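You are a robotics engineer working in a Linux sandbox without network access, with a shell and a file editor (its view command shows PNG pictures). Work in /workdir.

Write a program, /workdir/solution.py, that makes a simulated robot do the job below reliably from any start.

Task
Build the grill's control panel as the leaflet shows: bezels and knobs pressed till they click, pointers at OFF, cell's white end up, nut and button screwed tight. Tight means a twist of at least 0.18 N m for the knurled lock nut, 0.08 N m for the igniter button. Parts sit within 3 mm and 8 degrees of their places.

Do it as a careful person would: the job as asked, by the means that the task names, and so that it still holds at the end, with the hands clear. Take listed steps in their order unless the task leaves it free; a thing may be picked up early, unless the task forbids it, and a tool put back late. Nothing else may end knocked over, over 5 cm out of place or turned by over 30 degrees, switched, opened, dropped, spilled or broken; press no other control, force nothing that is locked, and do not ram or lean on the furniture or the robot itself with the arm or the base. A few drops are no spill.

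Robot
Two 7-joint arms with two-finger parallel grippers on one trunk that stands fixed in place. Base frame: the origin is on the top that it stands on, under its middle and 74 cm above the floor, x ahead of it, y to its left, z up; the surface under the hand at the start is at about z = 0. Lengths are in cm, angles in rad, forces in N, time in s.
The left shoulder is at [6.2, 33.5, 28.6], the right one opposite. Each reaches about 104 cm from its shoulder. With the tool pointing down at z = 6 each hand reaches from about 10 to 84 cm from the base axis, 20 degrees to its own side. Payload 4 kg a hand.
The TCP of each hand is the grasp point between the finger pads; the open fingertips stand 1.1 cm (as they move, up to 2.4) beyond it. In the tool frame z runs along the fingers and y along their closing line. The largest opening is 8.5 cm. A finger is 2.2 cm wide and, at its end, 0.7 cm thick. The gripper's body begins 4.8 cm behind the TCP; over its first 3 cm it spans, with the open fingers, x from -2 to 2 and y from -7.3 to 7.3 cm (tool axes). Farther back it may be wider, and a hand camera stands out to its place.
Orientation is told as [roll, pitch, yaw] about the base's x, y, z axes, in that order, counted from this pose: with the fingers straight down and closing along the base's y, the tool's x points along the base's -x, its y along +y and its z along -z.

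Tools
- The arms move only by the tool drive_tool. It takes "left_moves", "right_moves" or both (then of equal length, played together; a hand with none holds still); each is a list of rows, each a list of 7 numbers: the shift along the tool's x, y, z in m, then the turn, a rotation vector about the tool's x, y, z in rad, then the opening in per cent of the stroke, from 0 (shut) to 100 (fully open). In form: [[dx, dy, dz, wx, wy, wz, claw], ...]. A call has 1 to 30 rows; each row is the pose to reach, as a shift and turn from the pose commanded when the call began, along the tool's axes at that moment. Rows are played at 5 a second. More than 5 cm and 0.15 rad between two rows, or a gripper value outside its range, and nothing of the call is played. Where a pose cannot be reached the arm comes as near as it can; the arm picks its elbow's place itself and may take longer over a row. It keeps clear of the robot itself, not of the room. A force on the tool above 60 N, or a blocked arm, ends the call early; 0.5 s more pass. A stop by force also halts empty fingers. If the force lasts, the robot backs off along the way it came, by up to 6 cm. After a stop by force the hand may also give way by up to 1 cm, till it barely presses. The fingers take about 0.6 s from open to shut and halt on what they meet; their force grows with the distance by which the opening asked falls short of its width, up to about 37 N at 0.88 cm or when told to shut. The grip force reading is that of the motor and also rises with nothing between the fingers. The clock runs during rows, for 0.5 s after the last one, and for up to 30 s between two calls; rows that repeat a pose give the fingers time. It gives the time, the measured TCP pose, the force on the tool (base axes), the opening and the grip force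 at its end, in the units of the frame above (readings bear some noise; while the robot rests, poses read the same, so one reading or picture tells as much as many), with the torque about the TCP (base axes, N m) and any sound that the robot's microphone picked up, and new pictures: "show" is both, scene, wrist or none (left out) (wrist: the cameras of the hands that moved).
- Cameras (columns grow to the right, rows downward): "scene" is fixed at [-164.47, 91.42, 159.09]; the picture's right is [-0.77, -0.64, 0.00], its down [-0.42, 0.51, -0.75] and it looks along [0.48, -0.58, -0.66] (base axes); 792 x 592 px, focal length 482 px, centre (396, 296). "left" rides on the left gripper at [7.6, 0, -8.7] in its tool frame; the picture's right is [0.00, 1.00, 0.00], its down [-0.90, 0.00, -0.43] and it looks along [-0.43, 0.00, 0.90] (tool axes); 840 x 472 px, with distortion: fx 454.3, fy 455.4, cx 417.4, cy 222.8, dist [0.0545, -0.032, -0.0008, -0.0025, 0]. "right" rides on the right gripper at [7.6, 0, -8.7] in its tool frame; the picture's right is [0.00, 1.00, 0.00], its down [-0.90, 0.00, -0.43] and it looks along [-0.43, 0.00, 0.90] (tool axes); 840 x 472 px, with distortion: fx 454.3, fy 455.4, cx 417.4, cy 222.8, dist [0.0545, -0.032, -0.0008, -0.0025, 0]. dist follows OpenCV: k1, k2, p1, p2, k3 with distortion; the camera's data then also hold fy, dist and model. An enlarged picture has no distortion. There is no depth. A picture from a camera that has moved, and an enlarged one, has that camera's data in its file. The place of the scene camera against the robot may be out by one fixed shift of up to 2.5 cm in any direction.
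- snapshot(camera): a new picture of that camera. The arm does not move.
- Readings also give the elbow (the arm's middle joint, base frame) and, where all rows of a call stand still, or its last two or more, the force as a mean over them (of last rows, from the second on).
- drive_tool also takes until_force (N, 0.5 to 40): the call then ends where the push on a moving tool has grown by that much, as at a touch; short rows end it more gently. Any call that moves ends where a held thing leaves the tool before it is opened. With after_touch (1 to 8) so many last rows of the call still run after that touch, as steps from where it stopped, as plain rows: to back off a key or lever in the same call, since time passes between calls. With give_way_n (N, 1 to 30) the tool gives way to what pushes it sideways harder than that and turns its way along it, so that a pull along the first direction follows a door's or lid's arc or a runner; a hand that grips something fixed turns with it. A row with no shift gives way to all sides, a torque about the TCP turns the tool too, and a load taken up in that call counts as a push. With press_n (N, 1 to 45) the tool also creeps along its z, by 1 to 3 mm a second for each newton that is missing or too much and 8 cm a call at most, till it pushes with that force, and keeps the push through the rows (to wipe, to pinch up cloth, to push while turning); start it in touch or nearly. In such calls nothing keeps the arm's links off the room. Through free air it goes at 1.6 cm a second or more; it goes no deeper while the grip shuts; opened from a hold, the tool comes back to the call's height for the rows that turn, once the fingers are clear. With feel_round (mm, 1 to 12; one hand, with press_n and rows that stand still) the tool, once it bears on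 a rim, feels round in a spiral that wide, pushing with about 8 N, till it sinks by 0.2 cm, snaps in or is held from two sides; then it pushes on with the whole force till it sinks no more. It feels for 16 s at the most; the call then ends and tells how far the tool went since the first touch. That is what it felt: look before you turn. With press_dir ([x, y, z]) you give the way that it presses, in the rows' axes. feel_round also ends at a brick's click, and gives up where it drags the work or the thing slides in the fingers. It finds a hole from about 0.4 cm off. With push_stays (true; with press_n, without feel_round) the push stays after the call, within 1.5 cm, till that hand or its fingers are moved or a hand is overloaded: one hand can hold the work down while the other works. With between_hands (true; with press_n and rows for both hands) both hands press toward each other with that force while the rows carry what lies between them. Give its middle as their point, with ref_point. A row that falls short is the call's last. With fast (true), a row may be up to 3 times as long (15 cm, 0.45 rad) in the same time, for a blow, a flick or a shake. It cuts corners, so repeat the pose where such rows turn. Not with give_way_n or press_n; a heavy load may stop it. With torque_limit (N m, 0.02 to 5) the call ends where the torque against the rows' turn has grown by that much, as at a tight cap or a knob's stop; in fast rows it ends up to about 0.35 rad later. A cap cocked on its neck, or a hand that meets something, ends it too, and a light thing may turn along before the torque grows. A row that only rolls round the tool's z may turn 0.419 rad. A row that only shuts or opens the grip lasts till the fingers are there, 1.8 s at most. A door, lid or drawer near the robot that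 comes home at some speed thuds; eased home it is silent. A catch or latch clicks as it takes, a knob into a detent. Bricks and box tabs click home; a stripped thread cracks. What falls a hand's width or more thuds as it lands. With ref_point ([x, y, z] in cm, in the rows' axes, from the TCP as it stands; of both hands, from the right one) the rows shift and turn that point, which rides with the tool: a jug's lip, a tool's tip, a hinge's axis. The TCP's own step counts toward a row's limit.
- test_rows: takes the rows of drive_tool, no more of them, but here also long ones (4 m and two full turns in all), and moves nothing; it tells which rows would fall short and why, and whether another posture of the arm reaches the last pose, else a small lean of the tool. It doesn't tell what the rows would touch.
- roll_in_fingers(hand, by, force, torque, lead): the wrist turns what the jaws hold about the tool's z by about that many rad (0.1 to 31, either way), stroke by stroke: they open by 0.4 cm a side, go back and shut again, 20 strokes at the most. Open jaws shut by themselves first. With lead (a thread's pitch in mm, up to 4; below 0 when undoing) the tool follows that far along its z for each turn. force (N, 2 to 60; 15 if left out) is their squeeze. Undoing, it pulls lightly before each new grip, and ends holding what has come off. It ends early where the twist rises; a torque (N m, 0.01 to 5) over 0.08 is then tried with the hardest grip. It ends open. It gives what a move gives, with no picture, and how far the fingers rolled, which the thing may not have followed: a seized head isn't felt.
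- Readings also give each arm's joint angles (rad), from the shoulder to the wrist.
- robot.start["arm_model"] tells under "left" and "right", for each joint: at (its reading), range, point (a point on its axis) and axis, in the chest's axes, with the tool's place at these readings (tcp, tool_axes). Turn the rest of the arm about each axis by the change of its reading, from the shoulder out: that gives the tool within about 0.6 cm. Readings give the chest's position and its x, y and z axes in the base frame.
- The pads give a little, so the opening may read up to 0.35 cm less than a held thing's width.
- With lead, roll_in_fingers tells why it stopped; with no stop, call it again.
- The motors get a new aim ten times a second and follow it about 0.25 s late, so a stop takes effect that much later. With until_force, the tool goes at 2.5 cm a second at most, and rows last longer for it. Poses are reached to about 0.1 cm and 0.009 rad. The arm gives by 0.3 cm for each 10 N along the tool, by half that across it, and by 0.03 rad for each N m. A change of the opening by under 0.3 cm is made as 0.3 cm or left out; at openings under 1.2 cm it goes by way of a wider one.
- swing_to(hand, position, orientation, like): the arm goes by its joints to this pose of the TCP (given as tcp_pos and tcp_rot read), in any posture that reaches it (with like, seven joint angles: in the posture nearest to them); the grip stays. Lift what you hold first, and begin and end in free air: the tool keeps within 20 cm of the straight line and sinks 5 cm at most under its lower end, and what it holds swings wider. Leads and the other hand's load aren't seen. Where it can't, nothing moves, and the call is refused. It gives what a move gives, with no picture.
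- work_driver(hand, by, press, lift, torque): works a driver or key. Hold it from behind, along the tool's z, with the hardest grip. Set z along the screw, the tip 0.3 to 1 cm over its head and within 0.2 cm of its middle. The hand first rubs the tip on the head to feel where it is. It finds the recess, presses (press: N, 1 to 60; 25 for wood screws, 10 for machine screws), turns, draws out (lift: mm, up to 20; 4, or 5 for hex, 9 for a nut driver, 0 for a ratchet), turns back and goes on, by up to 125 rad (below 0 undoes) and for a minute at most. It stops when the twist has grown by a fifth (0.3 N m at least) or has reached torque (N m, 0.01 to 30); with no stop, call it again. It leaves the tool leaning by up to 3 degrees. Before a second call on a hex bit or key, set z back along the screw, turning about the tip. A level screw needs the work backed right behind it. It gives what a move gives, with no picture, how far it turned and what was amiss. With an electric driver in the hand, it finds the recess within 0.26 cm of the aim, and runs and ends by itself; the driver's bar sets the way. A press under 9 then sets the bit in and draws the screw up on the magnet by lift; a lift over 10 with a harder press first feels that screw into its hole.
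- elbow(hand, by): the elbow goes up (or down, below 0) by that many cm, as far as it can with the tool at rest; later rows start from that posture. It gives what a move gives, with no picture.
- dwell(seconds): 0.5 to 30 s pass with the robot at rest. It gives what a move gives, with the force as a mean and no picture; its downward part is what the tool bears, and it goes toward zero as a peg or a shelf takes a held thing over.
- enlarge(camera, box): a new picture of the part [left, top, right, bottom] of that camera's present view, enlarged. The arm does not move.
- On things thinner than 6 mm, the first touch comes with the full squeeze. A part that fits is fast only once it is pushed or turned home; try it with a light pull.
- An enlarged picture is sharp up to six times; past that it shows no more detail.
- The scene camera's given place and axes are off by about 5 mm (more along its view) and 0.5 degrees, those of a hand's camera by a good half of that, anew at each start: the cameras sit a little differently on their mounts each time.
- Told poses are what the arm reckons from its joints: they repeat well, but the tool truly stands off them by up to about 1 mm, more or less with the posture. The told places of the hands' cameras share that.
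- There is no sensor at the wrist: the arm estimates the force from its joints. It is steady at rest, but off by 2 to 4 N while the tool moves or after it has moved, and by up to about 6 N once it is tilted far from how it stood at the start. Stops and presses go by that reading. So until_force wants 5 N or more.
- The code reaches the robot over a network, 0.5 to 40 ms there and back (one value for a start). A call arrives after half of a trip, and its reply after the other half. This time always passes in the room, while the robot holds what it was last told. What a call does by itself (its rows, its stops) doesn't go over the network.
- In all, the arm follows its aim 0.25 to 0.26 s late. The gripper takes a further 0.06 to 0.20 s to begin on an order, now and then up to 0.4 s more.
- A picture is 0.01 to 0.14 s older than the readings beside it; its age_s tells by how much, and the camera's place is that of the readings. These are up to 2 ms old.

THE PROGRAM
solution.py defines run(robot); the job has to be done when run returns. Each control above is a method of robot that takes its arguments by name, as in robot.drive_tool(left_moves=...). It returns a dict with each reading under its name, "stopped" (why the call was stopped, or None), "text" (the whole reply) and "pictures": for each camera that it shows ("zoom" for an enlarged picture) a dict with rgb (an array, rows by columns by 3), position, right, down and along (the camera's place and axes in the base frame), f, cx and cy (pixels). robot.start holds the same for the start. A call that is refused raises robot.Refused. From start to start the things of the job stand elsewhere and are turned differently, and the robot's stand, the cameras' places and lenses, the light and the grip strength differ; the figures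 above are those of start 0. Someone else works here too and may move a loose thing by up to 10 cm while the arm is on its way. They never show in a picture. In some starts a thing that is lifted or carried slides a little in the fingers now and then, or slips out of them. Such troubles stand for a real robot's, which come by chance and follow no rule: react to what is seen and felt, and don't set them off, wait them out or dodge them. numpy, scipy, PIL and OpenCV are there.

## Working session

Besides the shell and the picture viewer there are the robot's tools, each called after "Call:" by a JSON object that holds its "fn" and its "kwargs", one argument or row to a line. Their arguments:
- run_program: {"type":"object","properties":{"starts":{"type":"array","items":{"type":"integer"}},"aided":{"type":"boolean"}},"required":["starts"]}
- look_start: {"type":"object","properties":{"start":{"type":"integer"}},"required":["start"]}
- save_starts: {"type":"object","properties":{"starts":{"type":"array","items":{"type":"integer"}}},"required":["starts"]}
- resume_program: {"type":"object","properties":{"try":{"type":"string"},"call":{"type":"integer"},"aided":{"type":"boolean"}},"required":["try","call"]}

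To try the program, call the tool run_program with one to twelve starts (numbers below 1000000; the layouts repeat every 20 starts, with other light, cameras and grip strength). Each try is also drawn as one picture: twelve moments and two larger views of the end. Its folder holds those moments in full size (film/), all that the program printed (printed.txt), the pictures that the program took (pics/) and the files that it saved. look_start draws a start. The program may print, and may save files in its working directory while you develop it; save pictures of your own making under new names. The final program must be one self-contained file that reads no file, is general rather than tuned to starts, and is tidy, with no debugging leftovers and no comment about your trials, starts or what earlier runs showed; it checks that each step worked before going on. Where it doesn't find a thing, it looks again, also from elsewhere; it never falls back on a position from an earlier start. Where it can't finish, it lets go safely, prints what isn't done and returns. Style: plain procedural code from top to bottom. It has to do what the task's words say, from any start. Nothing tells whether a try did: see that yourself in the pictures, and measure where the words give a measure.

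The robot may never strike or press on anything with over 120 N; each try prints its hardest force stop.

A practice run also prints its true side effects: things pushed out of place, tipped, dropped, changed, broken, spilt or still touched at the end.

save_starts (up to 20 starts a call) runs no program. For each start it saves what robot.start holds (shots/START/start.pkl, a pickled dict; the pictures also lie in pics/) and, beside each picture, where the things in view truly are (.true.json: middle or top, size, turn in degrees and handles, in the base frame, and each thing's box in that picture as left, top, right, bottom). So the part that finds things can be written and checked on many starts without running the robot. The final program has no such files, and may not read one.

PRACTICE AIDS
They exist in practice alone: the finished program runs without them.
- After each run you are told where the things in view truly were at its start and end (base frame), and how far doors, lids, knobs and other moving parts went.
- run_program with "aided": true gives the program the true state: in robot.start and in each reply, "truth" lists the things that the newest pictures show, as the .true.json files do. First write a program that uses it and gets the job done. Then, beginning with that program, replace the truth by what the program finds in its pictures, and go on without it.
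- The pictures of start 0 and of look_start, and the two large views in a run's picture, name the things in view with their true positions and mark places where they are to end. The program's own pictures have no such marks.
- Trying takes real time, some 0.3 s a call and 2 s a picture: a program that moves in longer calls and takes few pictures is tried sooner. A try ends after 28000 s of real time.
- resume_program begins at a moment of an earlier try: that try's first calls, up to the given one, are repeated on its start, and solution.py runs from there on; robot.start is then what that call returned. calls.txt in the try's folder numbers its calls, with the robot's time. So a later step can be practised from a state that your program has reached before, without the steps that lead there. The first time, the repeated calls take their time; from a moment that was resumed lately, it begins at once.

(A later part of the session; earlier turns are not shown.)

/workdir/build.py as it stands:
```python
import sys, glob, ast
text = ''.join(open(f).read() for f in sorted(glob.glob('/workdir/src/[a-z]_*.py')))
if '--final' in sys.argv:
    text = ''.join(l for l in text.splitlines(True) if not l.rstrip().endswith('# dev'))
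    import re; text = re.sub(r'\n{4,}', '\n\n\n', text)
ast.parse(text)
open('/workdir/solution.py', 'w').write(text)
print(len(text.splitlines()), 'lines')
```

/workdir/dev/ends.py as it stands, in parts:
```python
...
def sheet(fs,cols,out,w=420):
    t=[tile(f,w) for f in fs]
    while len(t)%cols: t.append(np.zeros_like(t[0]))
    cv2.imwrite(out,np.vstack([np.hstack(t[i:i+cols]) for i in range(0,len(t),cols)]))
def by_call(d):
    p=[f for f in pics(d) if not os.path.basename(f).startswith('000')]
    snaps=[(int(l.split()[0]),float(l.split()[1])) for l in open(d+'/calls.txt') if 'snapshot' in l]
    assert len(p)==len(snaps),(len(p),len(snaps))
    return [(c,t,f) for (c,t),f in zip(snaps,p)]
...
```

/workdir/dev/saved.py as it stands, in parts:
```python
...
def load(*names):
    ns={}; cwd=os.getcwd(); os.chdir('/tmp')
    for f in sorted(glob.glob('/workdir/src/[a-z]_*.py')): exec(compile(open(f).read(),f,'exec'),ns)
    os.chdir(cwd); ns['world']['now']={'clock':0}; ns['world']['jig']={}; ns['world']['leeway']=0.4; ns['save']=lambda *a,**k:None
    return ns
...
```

View /workdir/pics/s106.png

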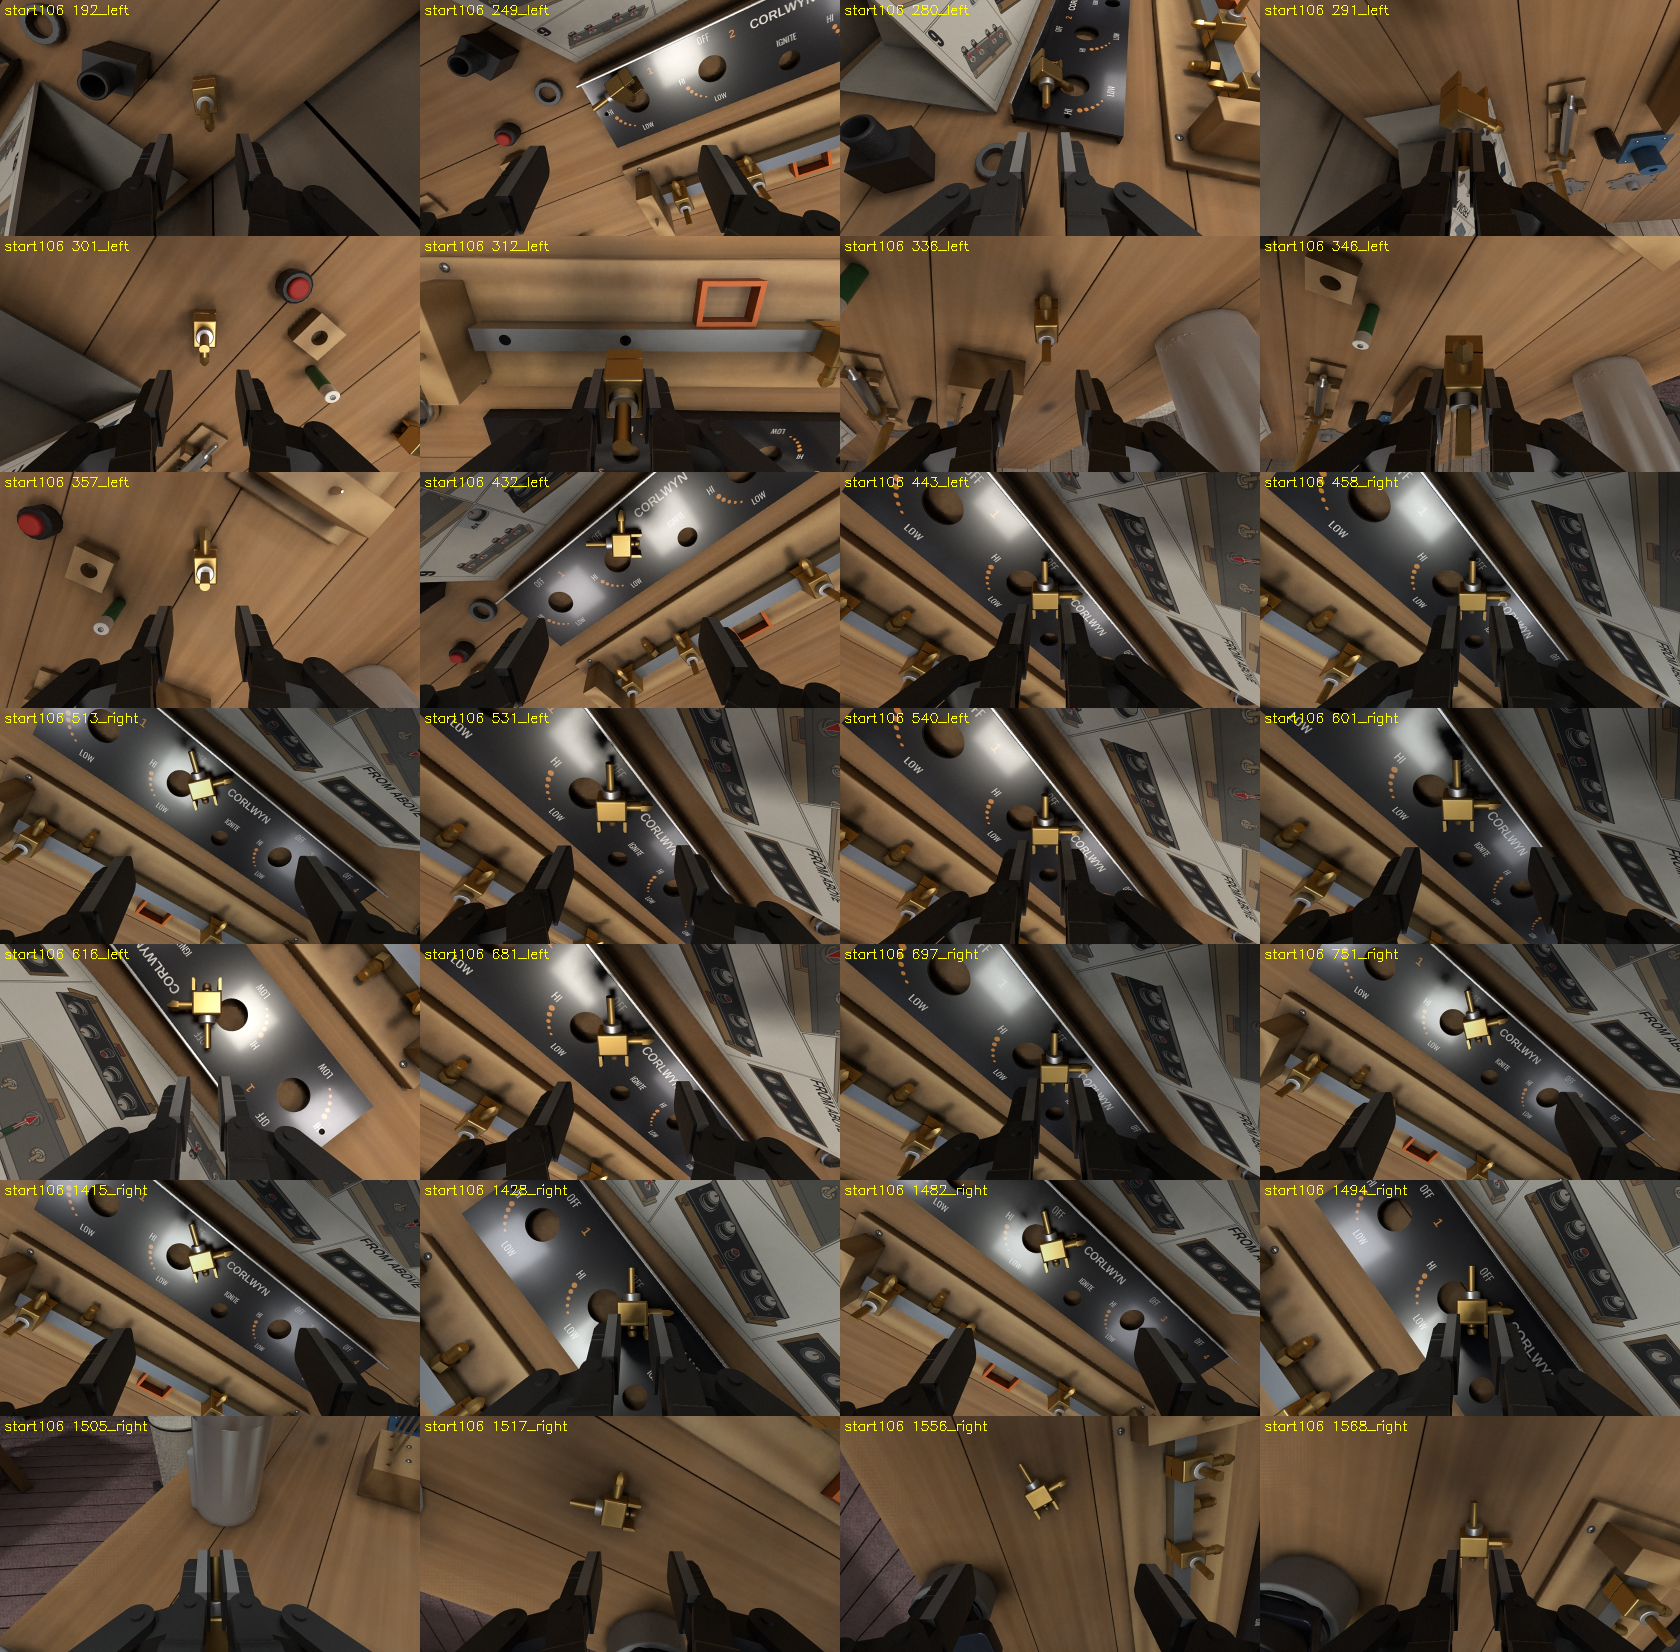

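```bash
cd /workdir && sed -n '393,420p;478,497p;545,570p' runs/041_start106/calls.txt | awk '{printf "%s %s %s | ", $1,$2,$4}'; echo; cat dev/resume.py; cat > solution.py <<'E'
def run(robot):
    print(robot.start['text'])
    r = robot.snapshot(camera='left')
    for t in r.get('truth', []):
        print(t)
E
```

```text
393 845.4 test_rows | 394 845.9 test_rows | 395 845.9 test_rows | 396 848.3 drive_tool | 397 848.3 snapshot | 398 849.1 drive_tool | 399 852.6 drive_tool | 400 853.6 drive_tool | 401 854.9 drive_tool | 402 856.7 drive_tool | 403 857.4 drive_tool | 404 862.4 swing_to | 405 867.4 swing_to | 406 868.1 drive_tool | 407 872.9 swing_to | 408 872.9 test_rows | 409 873.4 test_rows | 410 873.5 test_rows | 411 877.0 drive_tool | 412 877.0 snapshot | 413 877.8 drive_tool | 414 881.5 drive_tool | 415 882.4 drive_tool | 416 883.7 drive_tool | 417 885.1 drive_tool | 418 886.5 drive_tool | 419 886.5 snapshot | 420 887.5 drive_tool | 478 1040.8 test_rows | 479 1040.8 test_rows | 480 1043.9 drive_tool | 481 1044.0 snapshot | 482 1044.7 drive_tool | 483 1048.5 drive_tool | 484 1049.4 drive_tool | 485 1050.5 drive_tool | 486 1050.7 test_rows | 487 1051.3 test_rows | 488 1051.3 test_rows | 489 1052.5 drive_tool | 490 1052.5 snapshot | 491 1053.3 drive_tool | 492 1056.9 drive_tool | 493 1057.9 drive_tool | 494 1059.1 drive_tool | 495 1060.5 drive_tool | 496 1062.2 drive_tool | 497 1062.2 snapshot | 545 1192.6 test_rows | 546 1193.1 test_rows | 547 1193.1 test_rows | 548 1196.3 drive_tool | 549 1196.3 snapshot | 550 1197.1 drive_tool | 551 1200.8 drive_tool | 552 1201.7 drive_tool | 553 1202.8 drive_tool | 554 1204.7 drive_tool | 555 1205.4 drive_tool | 556 1208.2 swing_to | 557 1213.2 swing_to | 558 1213.9 drive_tool | 559 1221.1 swing_to | 560 1221.1 test_rows | 561 1221.7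 test_rows | 562 1221.8 test_rows | 563 1224.9 drive_tool | 564 1224.9 snapshot | 565 1225.7 drive_tool | 566 1229.4 drive_tool | 567 1230.3 drive_tool | 568 1231.6 drive_tool | 569 1232.9 drive_tool | 570 1234.4 drive_tool | 
"""resume.py RUN CLOCK [STEPS] [FILE..]: builds a solution.py that goes on from a saved world; prints the call to resume from"""
import sys,glob,os,subprocess
run,clock=sys.argv[1],float(sys.argv[2]); n=int(sys.argv[3]) if len(sys.argv)>3 else 99
f=min(glob.glob(f'/workdir/runs/{run}/w0*.pkl'),key=lambda f:abs(float(os.path.basename(f)[1:-4])-clock)); t=float(os.path.basename(f)[1:-4])
subprocess.run(['python3','build.py'],cwd='/workdir')
call=max(int(l.split()[0]) for l in open(f'/workdir/runs/{run}/calls.txt') if float(l.split()[1])<=t+0.06)
open('/workdir/solution.py','a').write(''.join(open(x).read() for x in sys.argv[4:])+f'''

def run(robot):
    saved, kind, seat = pickle.load(open({f!r}, 'rb'))
    world.update(saved, now={{}})
    note(robot.start)
    steps = [(kind, seat) for kind, part in PARTS.items() for seat in part['seats']]
    steps = steps[steps.index((kind, seat)):][:{n}]
    try:
        if 'seek' in world: seek(robot, world['working'], dict(kind=kind), here(world['working']))
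        while steps:
            fill(robot, *steps[0])
            steps.pop(0)
    except (Unfinished, robot.Refused) as why:
        print('Stopped:', why)
    except Exception: import traceback; log(traceback.format_exc()); print('CRASH')
    log('END', len(steps), 'left')
''')
print('try',run,'call',call,'world',f)
```

Call:
{"fn": "resume_program", "kwargs": {
  "try": "041_start106",
  "call": 399,
  "aided": true
}}

```text
start 106: the program ran to its end; ended at 853 s after 1 calls; force stops 0; side effects: cp panel is still touched; picture: runs/042_start106/film.png
truly, at the start (base frame, cm): control panel middle [45.7, -6.0, 1.7], turned -91.0 degrees; gas valve middle [43.5, 22.4, 3.2], turned 158.0 degrees; gas valve middle [24.4, 33.7, 3.2], turned -158.0 degrees; gas valve middle [26.4, 24.6, 3.2], turned 118.0 degrees; gas valve middle [66.9, 27.5, 3.2], turned -129.0 degrees; igniter module middle [58.6, 25.0, 3.7], turned -151.0 degrees; igniter cell middle [39.9, 36.2, 2.5], turned -19.0 degrees; knob bezel middle [18.8, -37.4, 0.7], turned -166.0 degrees; control knob middle [17.6, -54.8, 1.6], turned 17.0 degrees; knob bezel middle [30.0, -36.9, 0.7], turned 15.0 degrees; control knob middle [26.5, -48.8, 1.6], turned -117.0 degrees; knob bezel middle [38.9, -38.0, 0.7], turned 79.0 degrees; control knob middle [40.1, -47.5, 1.6], turned 99.0 degrees; knob bezel middle [60.2, -36.3, 0.7], turned -99.0 degrees; control knob middle [50.4, -46.0, 1.6], turned 54.0 degrees; knurled lock nut middle [51.5, 22.6, 0.5], turned -107.0 degrees
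truly, at the end (base frame, cm): control panel middle [45.7, -6.0, 1.7], turned -91.0 degrees; gas valve middle [31.2, 12.5, 5.2], turned -90.0 degrees; gas valve middle [48.9, 0.5, 2.6], turned 31.0 degrees; gas valve middle [31.2, 2.5, 5.2], turned -90.0 degrees; gas valve middle [31.2, -14.5, 5.2], turned -90.0 degrees; igniter module middle [58.6, 25.0, 3.7], turned -151.0 degrees; knob bezel middle [18.8, -37.4, 0.7], turned -166.0 degrees; control knob middle [17.6, -54.8, 1.6], turned 17.0 degrees; knob bezel middle [30.0, -36.9, 0.7], turned 15.0 degrees; control knob middle [26.5, -48.8, 1.6], turned -117.0 degrees; knob bezel middle [38.9, -38.0, 0.7], turned 79.0 degrees; control knob middle [40.1, -47.5, 1.6], turned 99.0 degrees; knob bezel middle [60.2, -36.3, 0.7], turned -99.0 degrees; control knob middle [50.4, -46.0, 1.6], turned 54.0 degrees; leaflet middle [63.9, -3.3, 13.3], turned -88.0 degrees; rub tin middle [7.5, -75.5, 0.8], turned -6.0 degrees
_joint angles: [-1.192, -0.037, 0.106, 1.599, 0.005, 1.58, -0.269]
right_elbow: [5.01, -31.9, 70.62]
left joints allow a turn about the tool's z of: [5.411, -2.269]
chest position: [0.01, -0.01, 28.58]
chest axes: [[1.0, 0.0, 0.0], [0.0, 1.0, 0.0], [0.0, 0.0, 1.0]]
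stopped in row 10 (left hand): the force on the tool changed by as much as was asked; the commanded pose now lies on the row's line, as far along as the tool got
{'name': 'control panel', 'centre': [45.7, -6.0, 1.7], 'size': [48.0, 11.0, 3.3], 'yaw': -91.0, 'tilt': 0, 'foot_top_z': [0.0, 3.3]}
{'name': 'gas valve', 'centre': [48.9, 0.5, 2.6], 'size': [2.2, 5.1, 6.4], 'yaw': 31.0, 'tilt': 90, 'foot_top_z': [1.5, 3.7]}
{'name': 'gas valve', 'centre': [31.2, 2.5, 5.2], 'size': [2.2, 5.1, 6.4], 'yaw': -90.0, 'tilt': 0, 'foot_top_z': [2.0, 8.4]}
{'name': 'gas valve', 'centre': [31.2, -14.5, 5.2], 'size': [2.2, 5.1, 6.4], 'yaw': -90.0, 'tilt': 0, 'foot_top_z': [2.0, 8.4]}
{'name': 'igniter module', 'centre': [58.6, 25.0, 3.7], 'size': [4.0, 2.8, 7.4], 'yaw': -151.0, 'tilt': 0, 'foot_top_z': [0.0, 7.4]}
{'name': 'knob bezel', 'centre': [18.8, -37.4, 0.7], 'size': [5.8, 5.5, 1.3], 'yaw': -166.0, 'tilt': 0, 'foot_top_z': [0.0, 1.3]}
{'name': 'control knob', 'centre': [17.6, -54.8, 1.6], 'size': [4.5, 4.5, 3.2], 'yaw': 17.0, 'tilt': 0, 'foot_top_z': [0.0, 3.2]}
{'name': 'knob bezel', 'centre': [30.0, -36.9, 0.7], 'size': [5.8, 5.5, 1.3], 'yaw': 15.0, 'tilt': 0, 'foot_top_z': [0.0, 1.3]}
{'name': 'control knob', 'centre': [26.5, -48.8, 1.6], 'size': [4.5, 4.5, 3.2], 'yaw': -117.0, 'tilt': 0, 'foot_top_z': [0.0, 3.2]}
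{'name': 'knob bezel', 'centre': [38.9, -38.0, 0.7], 'size': [5.8, 5.5, 1.3], 'yaw': 79.0, 'tilt': 0, 'foot_top_z': [0.0, 1.3]}
{'name': 'control knob', 'centre': [40.1, -47.5, 1.6], 'size': [4.5, 4.5, 3.2], 'yaw': 99.0, 'tilt': 0, 'foot_top_z': [0.0, 3.2]}
{'name': 'knob bezel', 'centre': [60.2, -36.3, 0.7], 'size': [5.8, 5.5, 1.3], 'yaw': -99.0, 'tilt': 0, 'foot_top_z': [0.0, 1.3]}
{'name': 'control knob', 'centre': [50.4, -46.0, 1.6], 'size': [4.5, 4.5, 3.2], 'yaw': 54.0, 'tilt': 0, 'foot_top_z': [0.0, 3.2]}
{'name': 'knurled lock nut', 'centre': [51.5, 22.6, 0.5], 'size': [3.4, 3.2, 1.0], 'yaw': -107.0, 'tilt': 0, 'foot_top_z': [0.0, 1.0]}
{'name': 'leaflet', 'centre': [63.9, -3.3, 13.3], 'size': [42.0, 19.3, 26.5], 'yaw': -88.0, 'tilt': 0, 'foot_top_z': [0.0, 26.5]}
{'name': 'rub tin', 'centre': [7.5, -75.5, 0.8], 'size': [9.5, 5.6, 1.6], 'yaw': -6.0, 'tilt': 0, 'foot_top_z': [0.0, 1.6]}
```

```bash
cd /workdir && head -12 runs/042_start106/printed.txt; cp bak/solution_041_final.py solution.py; ls runs/042_start106/pics
```

```text
clock: 852.6
left_tcp_pos: [49.58, 3.52, 5.82]
left_tcp_rot: [0.0, -0.153, -2.221]
left_wrist_force: [-1.9, -0.9, 3.9]
left_wrist_torque: [0.33, -0.3, -0.2]
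left_opening: 1.64
left_grip_force: 0.1
left_joint angles: [0.374, 0.817, -0.222, 1.518, 0.012, 0.838, -1.456]
left_elbow: [34.67, 22.39, 57.5]
right_tcp_pos: [14.01, -61.96, 39.96]
right_tcp_rot: [0.002, 0.0, 1.574]
right_wrist_force: [-0.1, -0.1, 1.0]
447_left.json
447_left.png
```

```bash
cd /workdir && cat dev/t_noplan.py | head -40; ls -d runs/*start66 runs/*start86 runs/*start6 2>/dev/null; ls runs/035_start86 2>/dev/null| head -30
```

```text
import sys,time; sys.path.insert(0,'/workdir/dev')
from saved import *
import re,json
W=P['world']; P['log']=lambda *a:None
def state(run,kind,spot):
    W.update(pickle.load(open(f'/tmp/world_{run}.pkl','rb'))); W['lost']={}
    fs=files('again_'+kind,run); V=[view(f) for f in fs[-20:]]; W['things']=[t for t in V[0]['things'] if 'lie' not in t]
    cache=f'/tmp/fallen_{run}.pkl'
    if not os.path.exists(cache): pickle.dump(P['fit_fallen'](P['nearest_views'](V,np.array(spot)),kind,np.array(spot)),open(cache,'wb'))
    s,where=pickle.load(open(cache,'rb')); P['enter'](kind,**P['as_fallen'](kind,where)); return W['things'][-1],V,s
CASES=[('024_start6','module',[23.5,-5.7,1.4,0]),('024_start11','valve',[38.5,19.3,0,0]),('024_start4','knob',[23.7,-22.6,1.4,0]),('024_start8','module',[10.5,-11,0,0]),('024_start10','button',[41.7,24.8,0,0])]
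if __name__=='__main__':
  for run,kind,spot in CASES:
    t,V,s=state(run,kind,spot); posts=P['obstacles'](t); print(run,round(s,2),t['place'].round(2),'axis z',t['lie'][2,2].round(2))
    W['seat costs']=P['seat_costs'](kind,P['PARTS'][kind]['seats'][0])
    o=[x for x in P['grasp_options'](kind) if x['thing'] is t]; print('  options',[(x['hand'],round(x['yaw'],1),x['pitch'],round(x['cost'])) for x in o[:4]])
    if o: continue
    for grip,yaw,pitch,extra in P['grips_on'](t):
        pose=P['grasp_pose'](t['place'],grip,yaw,pitch); b=P['hand_balls'](grip[0]+1.6); g=P['gaps'](b,pose,posts); k=g.argmin()
        print('   ',round(yaw,2),pitch,round(extra),'gap',g.min().round(2),b[k].round(1),[(h,round(np.linalg.norm(P['wrist'](h,pose))),round(abs(P['wrap'](P['twist'](h,pose))),2)) for h in P['SIDE']])
runs/007_start6
runs/019_start6
runs/020_start6
runs/023_start6
runs/024_start6
runs/025_start66
runs/035_start86
calls.txt
film
film.png
log.txt
map.pkl
pics
printed.txt
solution.py
v001_sight_valve.pkl
v002_held_valve.pkl
v003_built_valve.pkl
v004_sight_valve.pkl
v005_held_valve.pkl
v006_built_valve.pkl
v007_sight_valve.pkl
v008_dropped_valve.pkl
v009_again_valve.pkl
v010_again_valve.pkl
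v011_again_valve.pkl
v012_again_valve.pkl
v013_again_valve.pkl
v014_again_valve.pkl
v015_again_valve.pkl
v016_again_valve.pkl
v017_again_valve.pkl
v018_again_valve.pkl
v019_close_valve.pkl
v020_close_valve.pkl
v021_close_valve.pkl
v022_close_valve.pkl
```

```bash
cd /workdir && ls runs/035_start86/w0* runs/040_start10[0-5]/w0*.pkl | head -20; cat dev/saved.py | head -30
cat > dev/t_flange.py <<'E'
import sys,time; sys.path.insert(0,'/workdir/dev')
import pickle,glob,numpy as np,math
P={}; exec(open('/workdir/solution.py').read(),P)
W=P['world']
def world(run):
    fs=sorted(glob.glob(f'/workdir/runs/{run}/w0*.pkl'))
    saved,kind,seat=pickle.load(open(fs[0],'rb')); W.clear(); W.update(saved); W['lost']={}; W['tried']=[]; W['leeway']=0.4
def hits(pose,opening,things):
    tip=P['fingertip'](opening)
    pts=np.array([(x,s*(opening/2+y),tip-b) for s in(-1,1) for x in np.linspace(-1.1,1.1,23) for y in np.linspace(0,0.7,8) for b in np.arange(0,9,0.15)])
    w=P['out_of'](P['tool_frame'](pose),pts)
    return any(P['material'](P['SHAPES'][t['kind']],P['into'](P['frame_of'](t),w)).any() for t in things)
def lying(panel,x,y,yaw,side):
    axes=P['turned'](yaw)@P['turned'](0,0,side*math.pi/2)
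    c=P['out_of'](P['place_frame'](panel['place']),np.array([[x,y,1.5+1.08]]))[0]
    return P['frame'](c-axes@np.array([0.6,0,3.2]),axes)
def bulk(r): P['BULK']['panel']=P['slab'](5.5,24.4,1.5)+[(8.25,y,3.3,r) for y in np.arange(-24.0,24.1,0.6)]
if __name__=='__main__':
  run=sys.argv[1]; rng=np.random.default_rng(0); world(run)
  panel=[t for t in W['things'] if t['kind']=='panel'][0]; W['things']=[t for t in W['things'] if t['kind']!='valve']
  W['seat costs']=P['seat_costs']('valve',P['ROW'][3]); base=list(W['things']); posts=W['posts']
  res={r:[] for r in (0.2,0.5)}; n=0
  while n<int(sys.argv[2]):
    where=lying(panel,rng.uniform(0,7.5),rng.uniform(-20,20),rng.uniform(0,6.28),rng.choice([-1,1]))
    pts=P['into'](P['place_frame'](panel['place']),P['out_of'](where,P['filling'](P['SHAPES']['valve'])))
    if pts[:,0].max()>8.0: continue
    n+=1; row=[]
    for r in res:
        bulk(r); W['things']=list(base); W['posts']=posts; P['enter']('valve',**P['as_fallen']('valve',where)); t=W['things'][-1]
        o=P['grasp_options']('valve')
        h=[hits(P['grasp_pose'](t['place'],x['grip'],x['yaw'],x['pitch']),x['grip'][0]+0.9,[panel]) for x in o[:12]]
        res[r].append((len(o),h[0] if h else None)); row.append((len(o),''.join('X' if k else '.' for k in h),round(P['load_of'](t,o[0]['grip'],o[0]['yaw'],o[0]['pitch'])['tilt'],1) if o else None))
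    print(round(pts[:,0].max(),1),row,flush=True)
  for r in res: print(r,'none',sum(a==0 for a,b in res[r]),'first hits',sum(bool(b) for a,b in res[r]))
E
timeout 500 python3 dev/t_flange.py 035_start86 40
```

```text
runs/035_start86/w00156.1.pkl
runs/035_start86/w00221.7.pkl
runs/035_start86/w00270.6.pkl
runs/035_start86/w00473.7.pkl
runs/035_start86/w00540.8.pkl
runs/035_start86/w00590.3.pkl
runs/035_start86/w00646.4.pkl
runs/035_start86/w00677.7.pkl
runs/035_start86/w00704.7.pkl
runs/035_start86/w00753.7.pkl
runs/035_start86/w00779.6.pkl
runs/035_start86/w00836.4.pkl
runs/035_start86/w01029.5.pkl
runs/035_start86/w01066.6.pkl
runs/035_start86/w01252.9.pkl
runs/035_start86/w01312.7.pkl
runs/035_start86/w01359.0.pkl
runs/035_start86/w01391.5.pkl
runs/035_start86/w01424.1.pkl
runs/035_start86/w01475.9.pkl
import pickle, glob, numpy as np, cv2, os, sys, math
def load(*names):
    ns={}; cwd=os.getcwd(); os.chdir('/tmp')
    for f in sorted(glob.glob('/workdir/src/[a-z]_*.py')): exec(compile(open(f).read(),f,'exec'),ns)
    os.chdir(cwd); ns['world']['now']={'clock':0}; ns['world']['jig']={}; ns['world']['leeway']=0.4; ns['save']=lambda *a,**k:None
    return ns
P=load()
def view(f):
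    v=pickle.load(open(f,'rb')); v['rgb']=cv2.imdecode(v['rgb'],1); v['file']=f
    use(v); return v
def use(v):
    P['world'].update(mount=v['mount'],wood=v['wood']); P['world']['now']['truth']=v['truth'] or []
def files(tag,runs='0*'): return sorted(glob.glob(f'/workdir/runs/{runs}/v*_{tag}.pkl'))
def true(v,kind,near):
    t=[P['true_place'](t,kind) for t in v['truth'] or [] if t['name']==P['NAMES'][kind]]
    if not t: return None
    p,tilt=min(t,key=lambda q:np.linalg.norm(q[0][:2]-near[:2]))
    return (p,tilt)
def crop(v,pts,scale=3,pad=20,draw=True,centre=None):
    uv=P['project'](v,pts[:,:3]); a=np.maximum(uv.min(0)-pad,0).astype(int); b=np.minimum(uv.max(0)+pad,v['rgb'].shape[1::-1]).astype(int)
    im=cv2.resize(v['rgb'][a[1]:b[1],a[0]:b[0],::-1],None,fx=scale,fy=scale,interpolation=cv2.INTER_CUBIC)
    im=(255*(im/255)**0.7).astype(np.uint8)
    if draw:
        for u,w in (uv-a+0.5)*scale-0.5: cv2.circle(im,(int(u*16),int(w*16)),20,(0,255,0),-1,cv2.LINE_AA,4)
    return im
def tile(ims,name,cols=4,size=300):
    out=[]
    for im in ims:
        s=size/max(im.shape[:2]); im=cv2.resize(im,None,fx=s,fy=s,interpolation=cv2.INTER_AREA)
        c=np.zeros((size,size,3),np.uint8); c[:im.shape[0],:im.shape[1]]=im[:size,:size]; out.append(c)
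8.0 [(97, '............', 0.0), (60, '............', 0.0)]
7.9 [(70, '............', 0.3), (52, '............', 0.3)]
2.8 [(113, '............', 0.0), (113, '............', 0.0)]
7.4 [(45, 'XXXXXXXXXXXX', 0.3), (0, '', None)]
5.1 [(107, '............', 0.0), (107, '............', 0.0)]
3.7 [(83, '............', 0.3), (83, '............', 0.3)]
6.0 [(99, '............', 0.0), (99, '............', 0.0)]
2.9 [(112, '............', 0.0), (112, '............', 0.0)]
4.1 [(80, '............', 0.6), (80, '............', 0.6)]
5.6 [(81, '............', 0.8), (81, '............', 0.8)]
7.8 [(91, '............', 0.0), (90, '............', 0.0)]
3.8 [(94, '............', 0.0), (93, '............', 0.0)]
2.5 [(100, '............', 0.1), (100, '............', 0.1)]
6.2 [(88, '............', 0.9), (88, '............', 0.9)]
6.1 [(86, '............', 0.0), (85, '............', 0.0)]
7.9 [(75, '............', 0.0), (67, '............', 0.0)]
7.5 [(94, '............', 0.0), (63, '............', 0.0)]
7.2 [(83, '............', 0.0), (83, '............', 0.0)]
6.8 [(100, '............', 0.0), (68, '............', 0.0)]
6.5 [(93, '............', 0.0), (93, '............', 0.0)]
4.0 [(108, '............', 0.0), (108, '............', 0.0)]
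7.2 [(73, '............', 0.0), (71, '............', 0.0)]
2.4 [(113, '............', 0.1), (113, '............', 0.1)]
7.1 [(55, '............', 0.3), (55, '............', 0.3)]
6.9 [(49, '.....XXX..XX', 0.3), (43, '............', 0.3)]
7.4 [(103, '............', 0.0), (103, '............', 0.0)]
7.4 [(37, '............', 0.3), (31, '............', 0.3)]
7.0 [(69, '............', 0.0), (35, '............', 0.0)]
6.2 [(107, '............', 0.0), (107, '............', 0.0)]
5.6 [(99, '............', 0.0), (99, '............', 0.0)]
5.2 [(116, '............', 0.0), (116, '............', 0.0)]
6.4 [(111, '............', 0.0), (111, '............', 0.0)]
5.1 [(90, '............', 0.1), (90, '............', 0.1)]
5.2 [(97, '............', 0.1), (97, '............', 0.1)]
4.4 [(113, '............', 0.0), (113, '............', 0.0)]
4.8 [(108, '............', 0.1), (108, '............', 0.1)]
6.7 [(95, '............', 0.0), (95, '............', 0.0)]
3.7 [(109, '............', 0.0), (109, '............', 0.0)]
3.2 [(112, '............', 0.0), (112, '............', 0.0)]
6.0 [(100, '............', 0.0), (100, '............', 0.0)]
0.2 none 0 first hits 1
0.5 none 1 first hits 0
```

```bash
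cd /workdir && md5sum solution.py bak/solution_041_final.py && cat > dev/events.py <<'E'
import sys; sys.path.insert(0,'/workdir/dev')
from ends import *
for d in sorted(glob.glob('runs/%s_*'%sys.argv[1])):
    if len(sys.argv)>2 and d[-3:] in sys.argv[2:]: continue
    p=by_call(d); z=[(c,t,f,json.load(open(f[:-3]+'json'))['position']) for c,t,f in p]
    k=max(i for i,(c,t,f,pos) in enumerate(z) if c<112)
    z=z[k+1:]
    print(d,len(z),' '.join(('[%s]' if pos[2]>34 else '%s')%os.path.basename(f).split('_')[0] for c,t,f,pos in z if pos[2]>34))
    sheet([f for c,t,f,pos in z],10,'pics/all_%s.png'%d[5:],w=200)
E
python3 dev/events.py 041 106
```

```text
3bac202aee7b7fcd1701c35ba3dd956c  solution.py
3bac202aee7b7fcd1701c35ba3dd956c  bak/solution_041_final.py
runs/041_start108 70 [534] [537] [540] [542] [544] [546]
runs/041_start110 60 [749]
runs/041_start111 53 
runs/041_start112 67 [329] [606]
runs/041_start113 64 [211] [370]
runs/041_start114 71 
```

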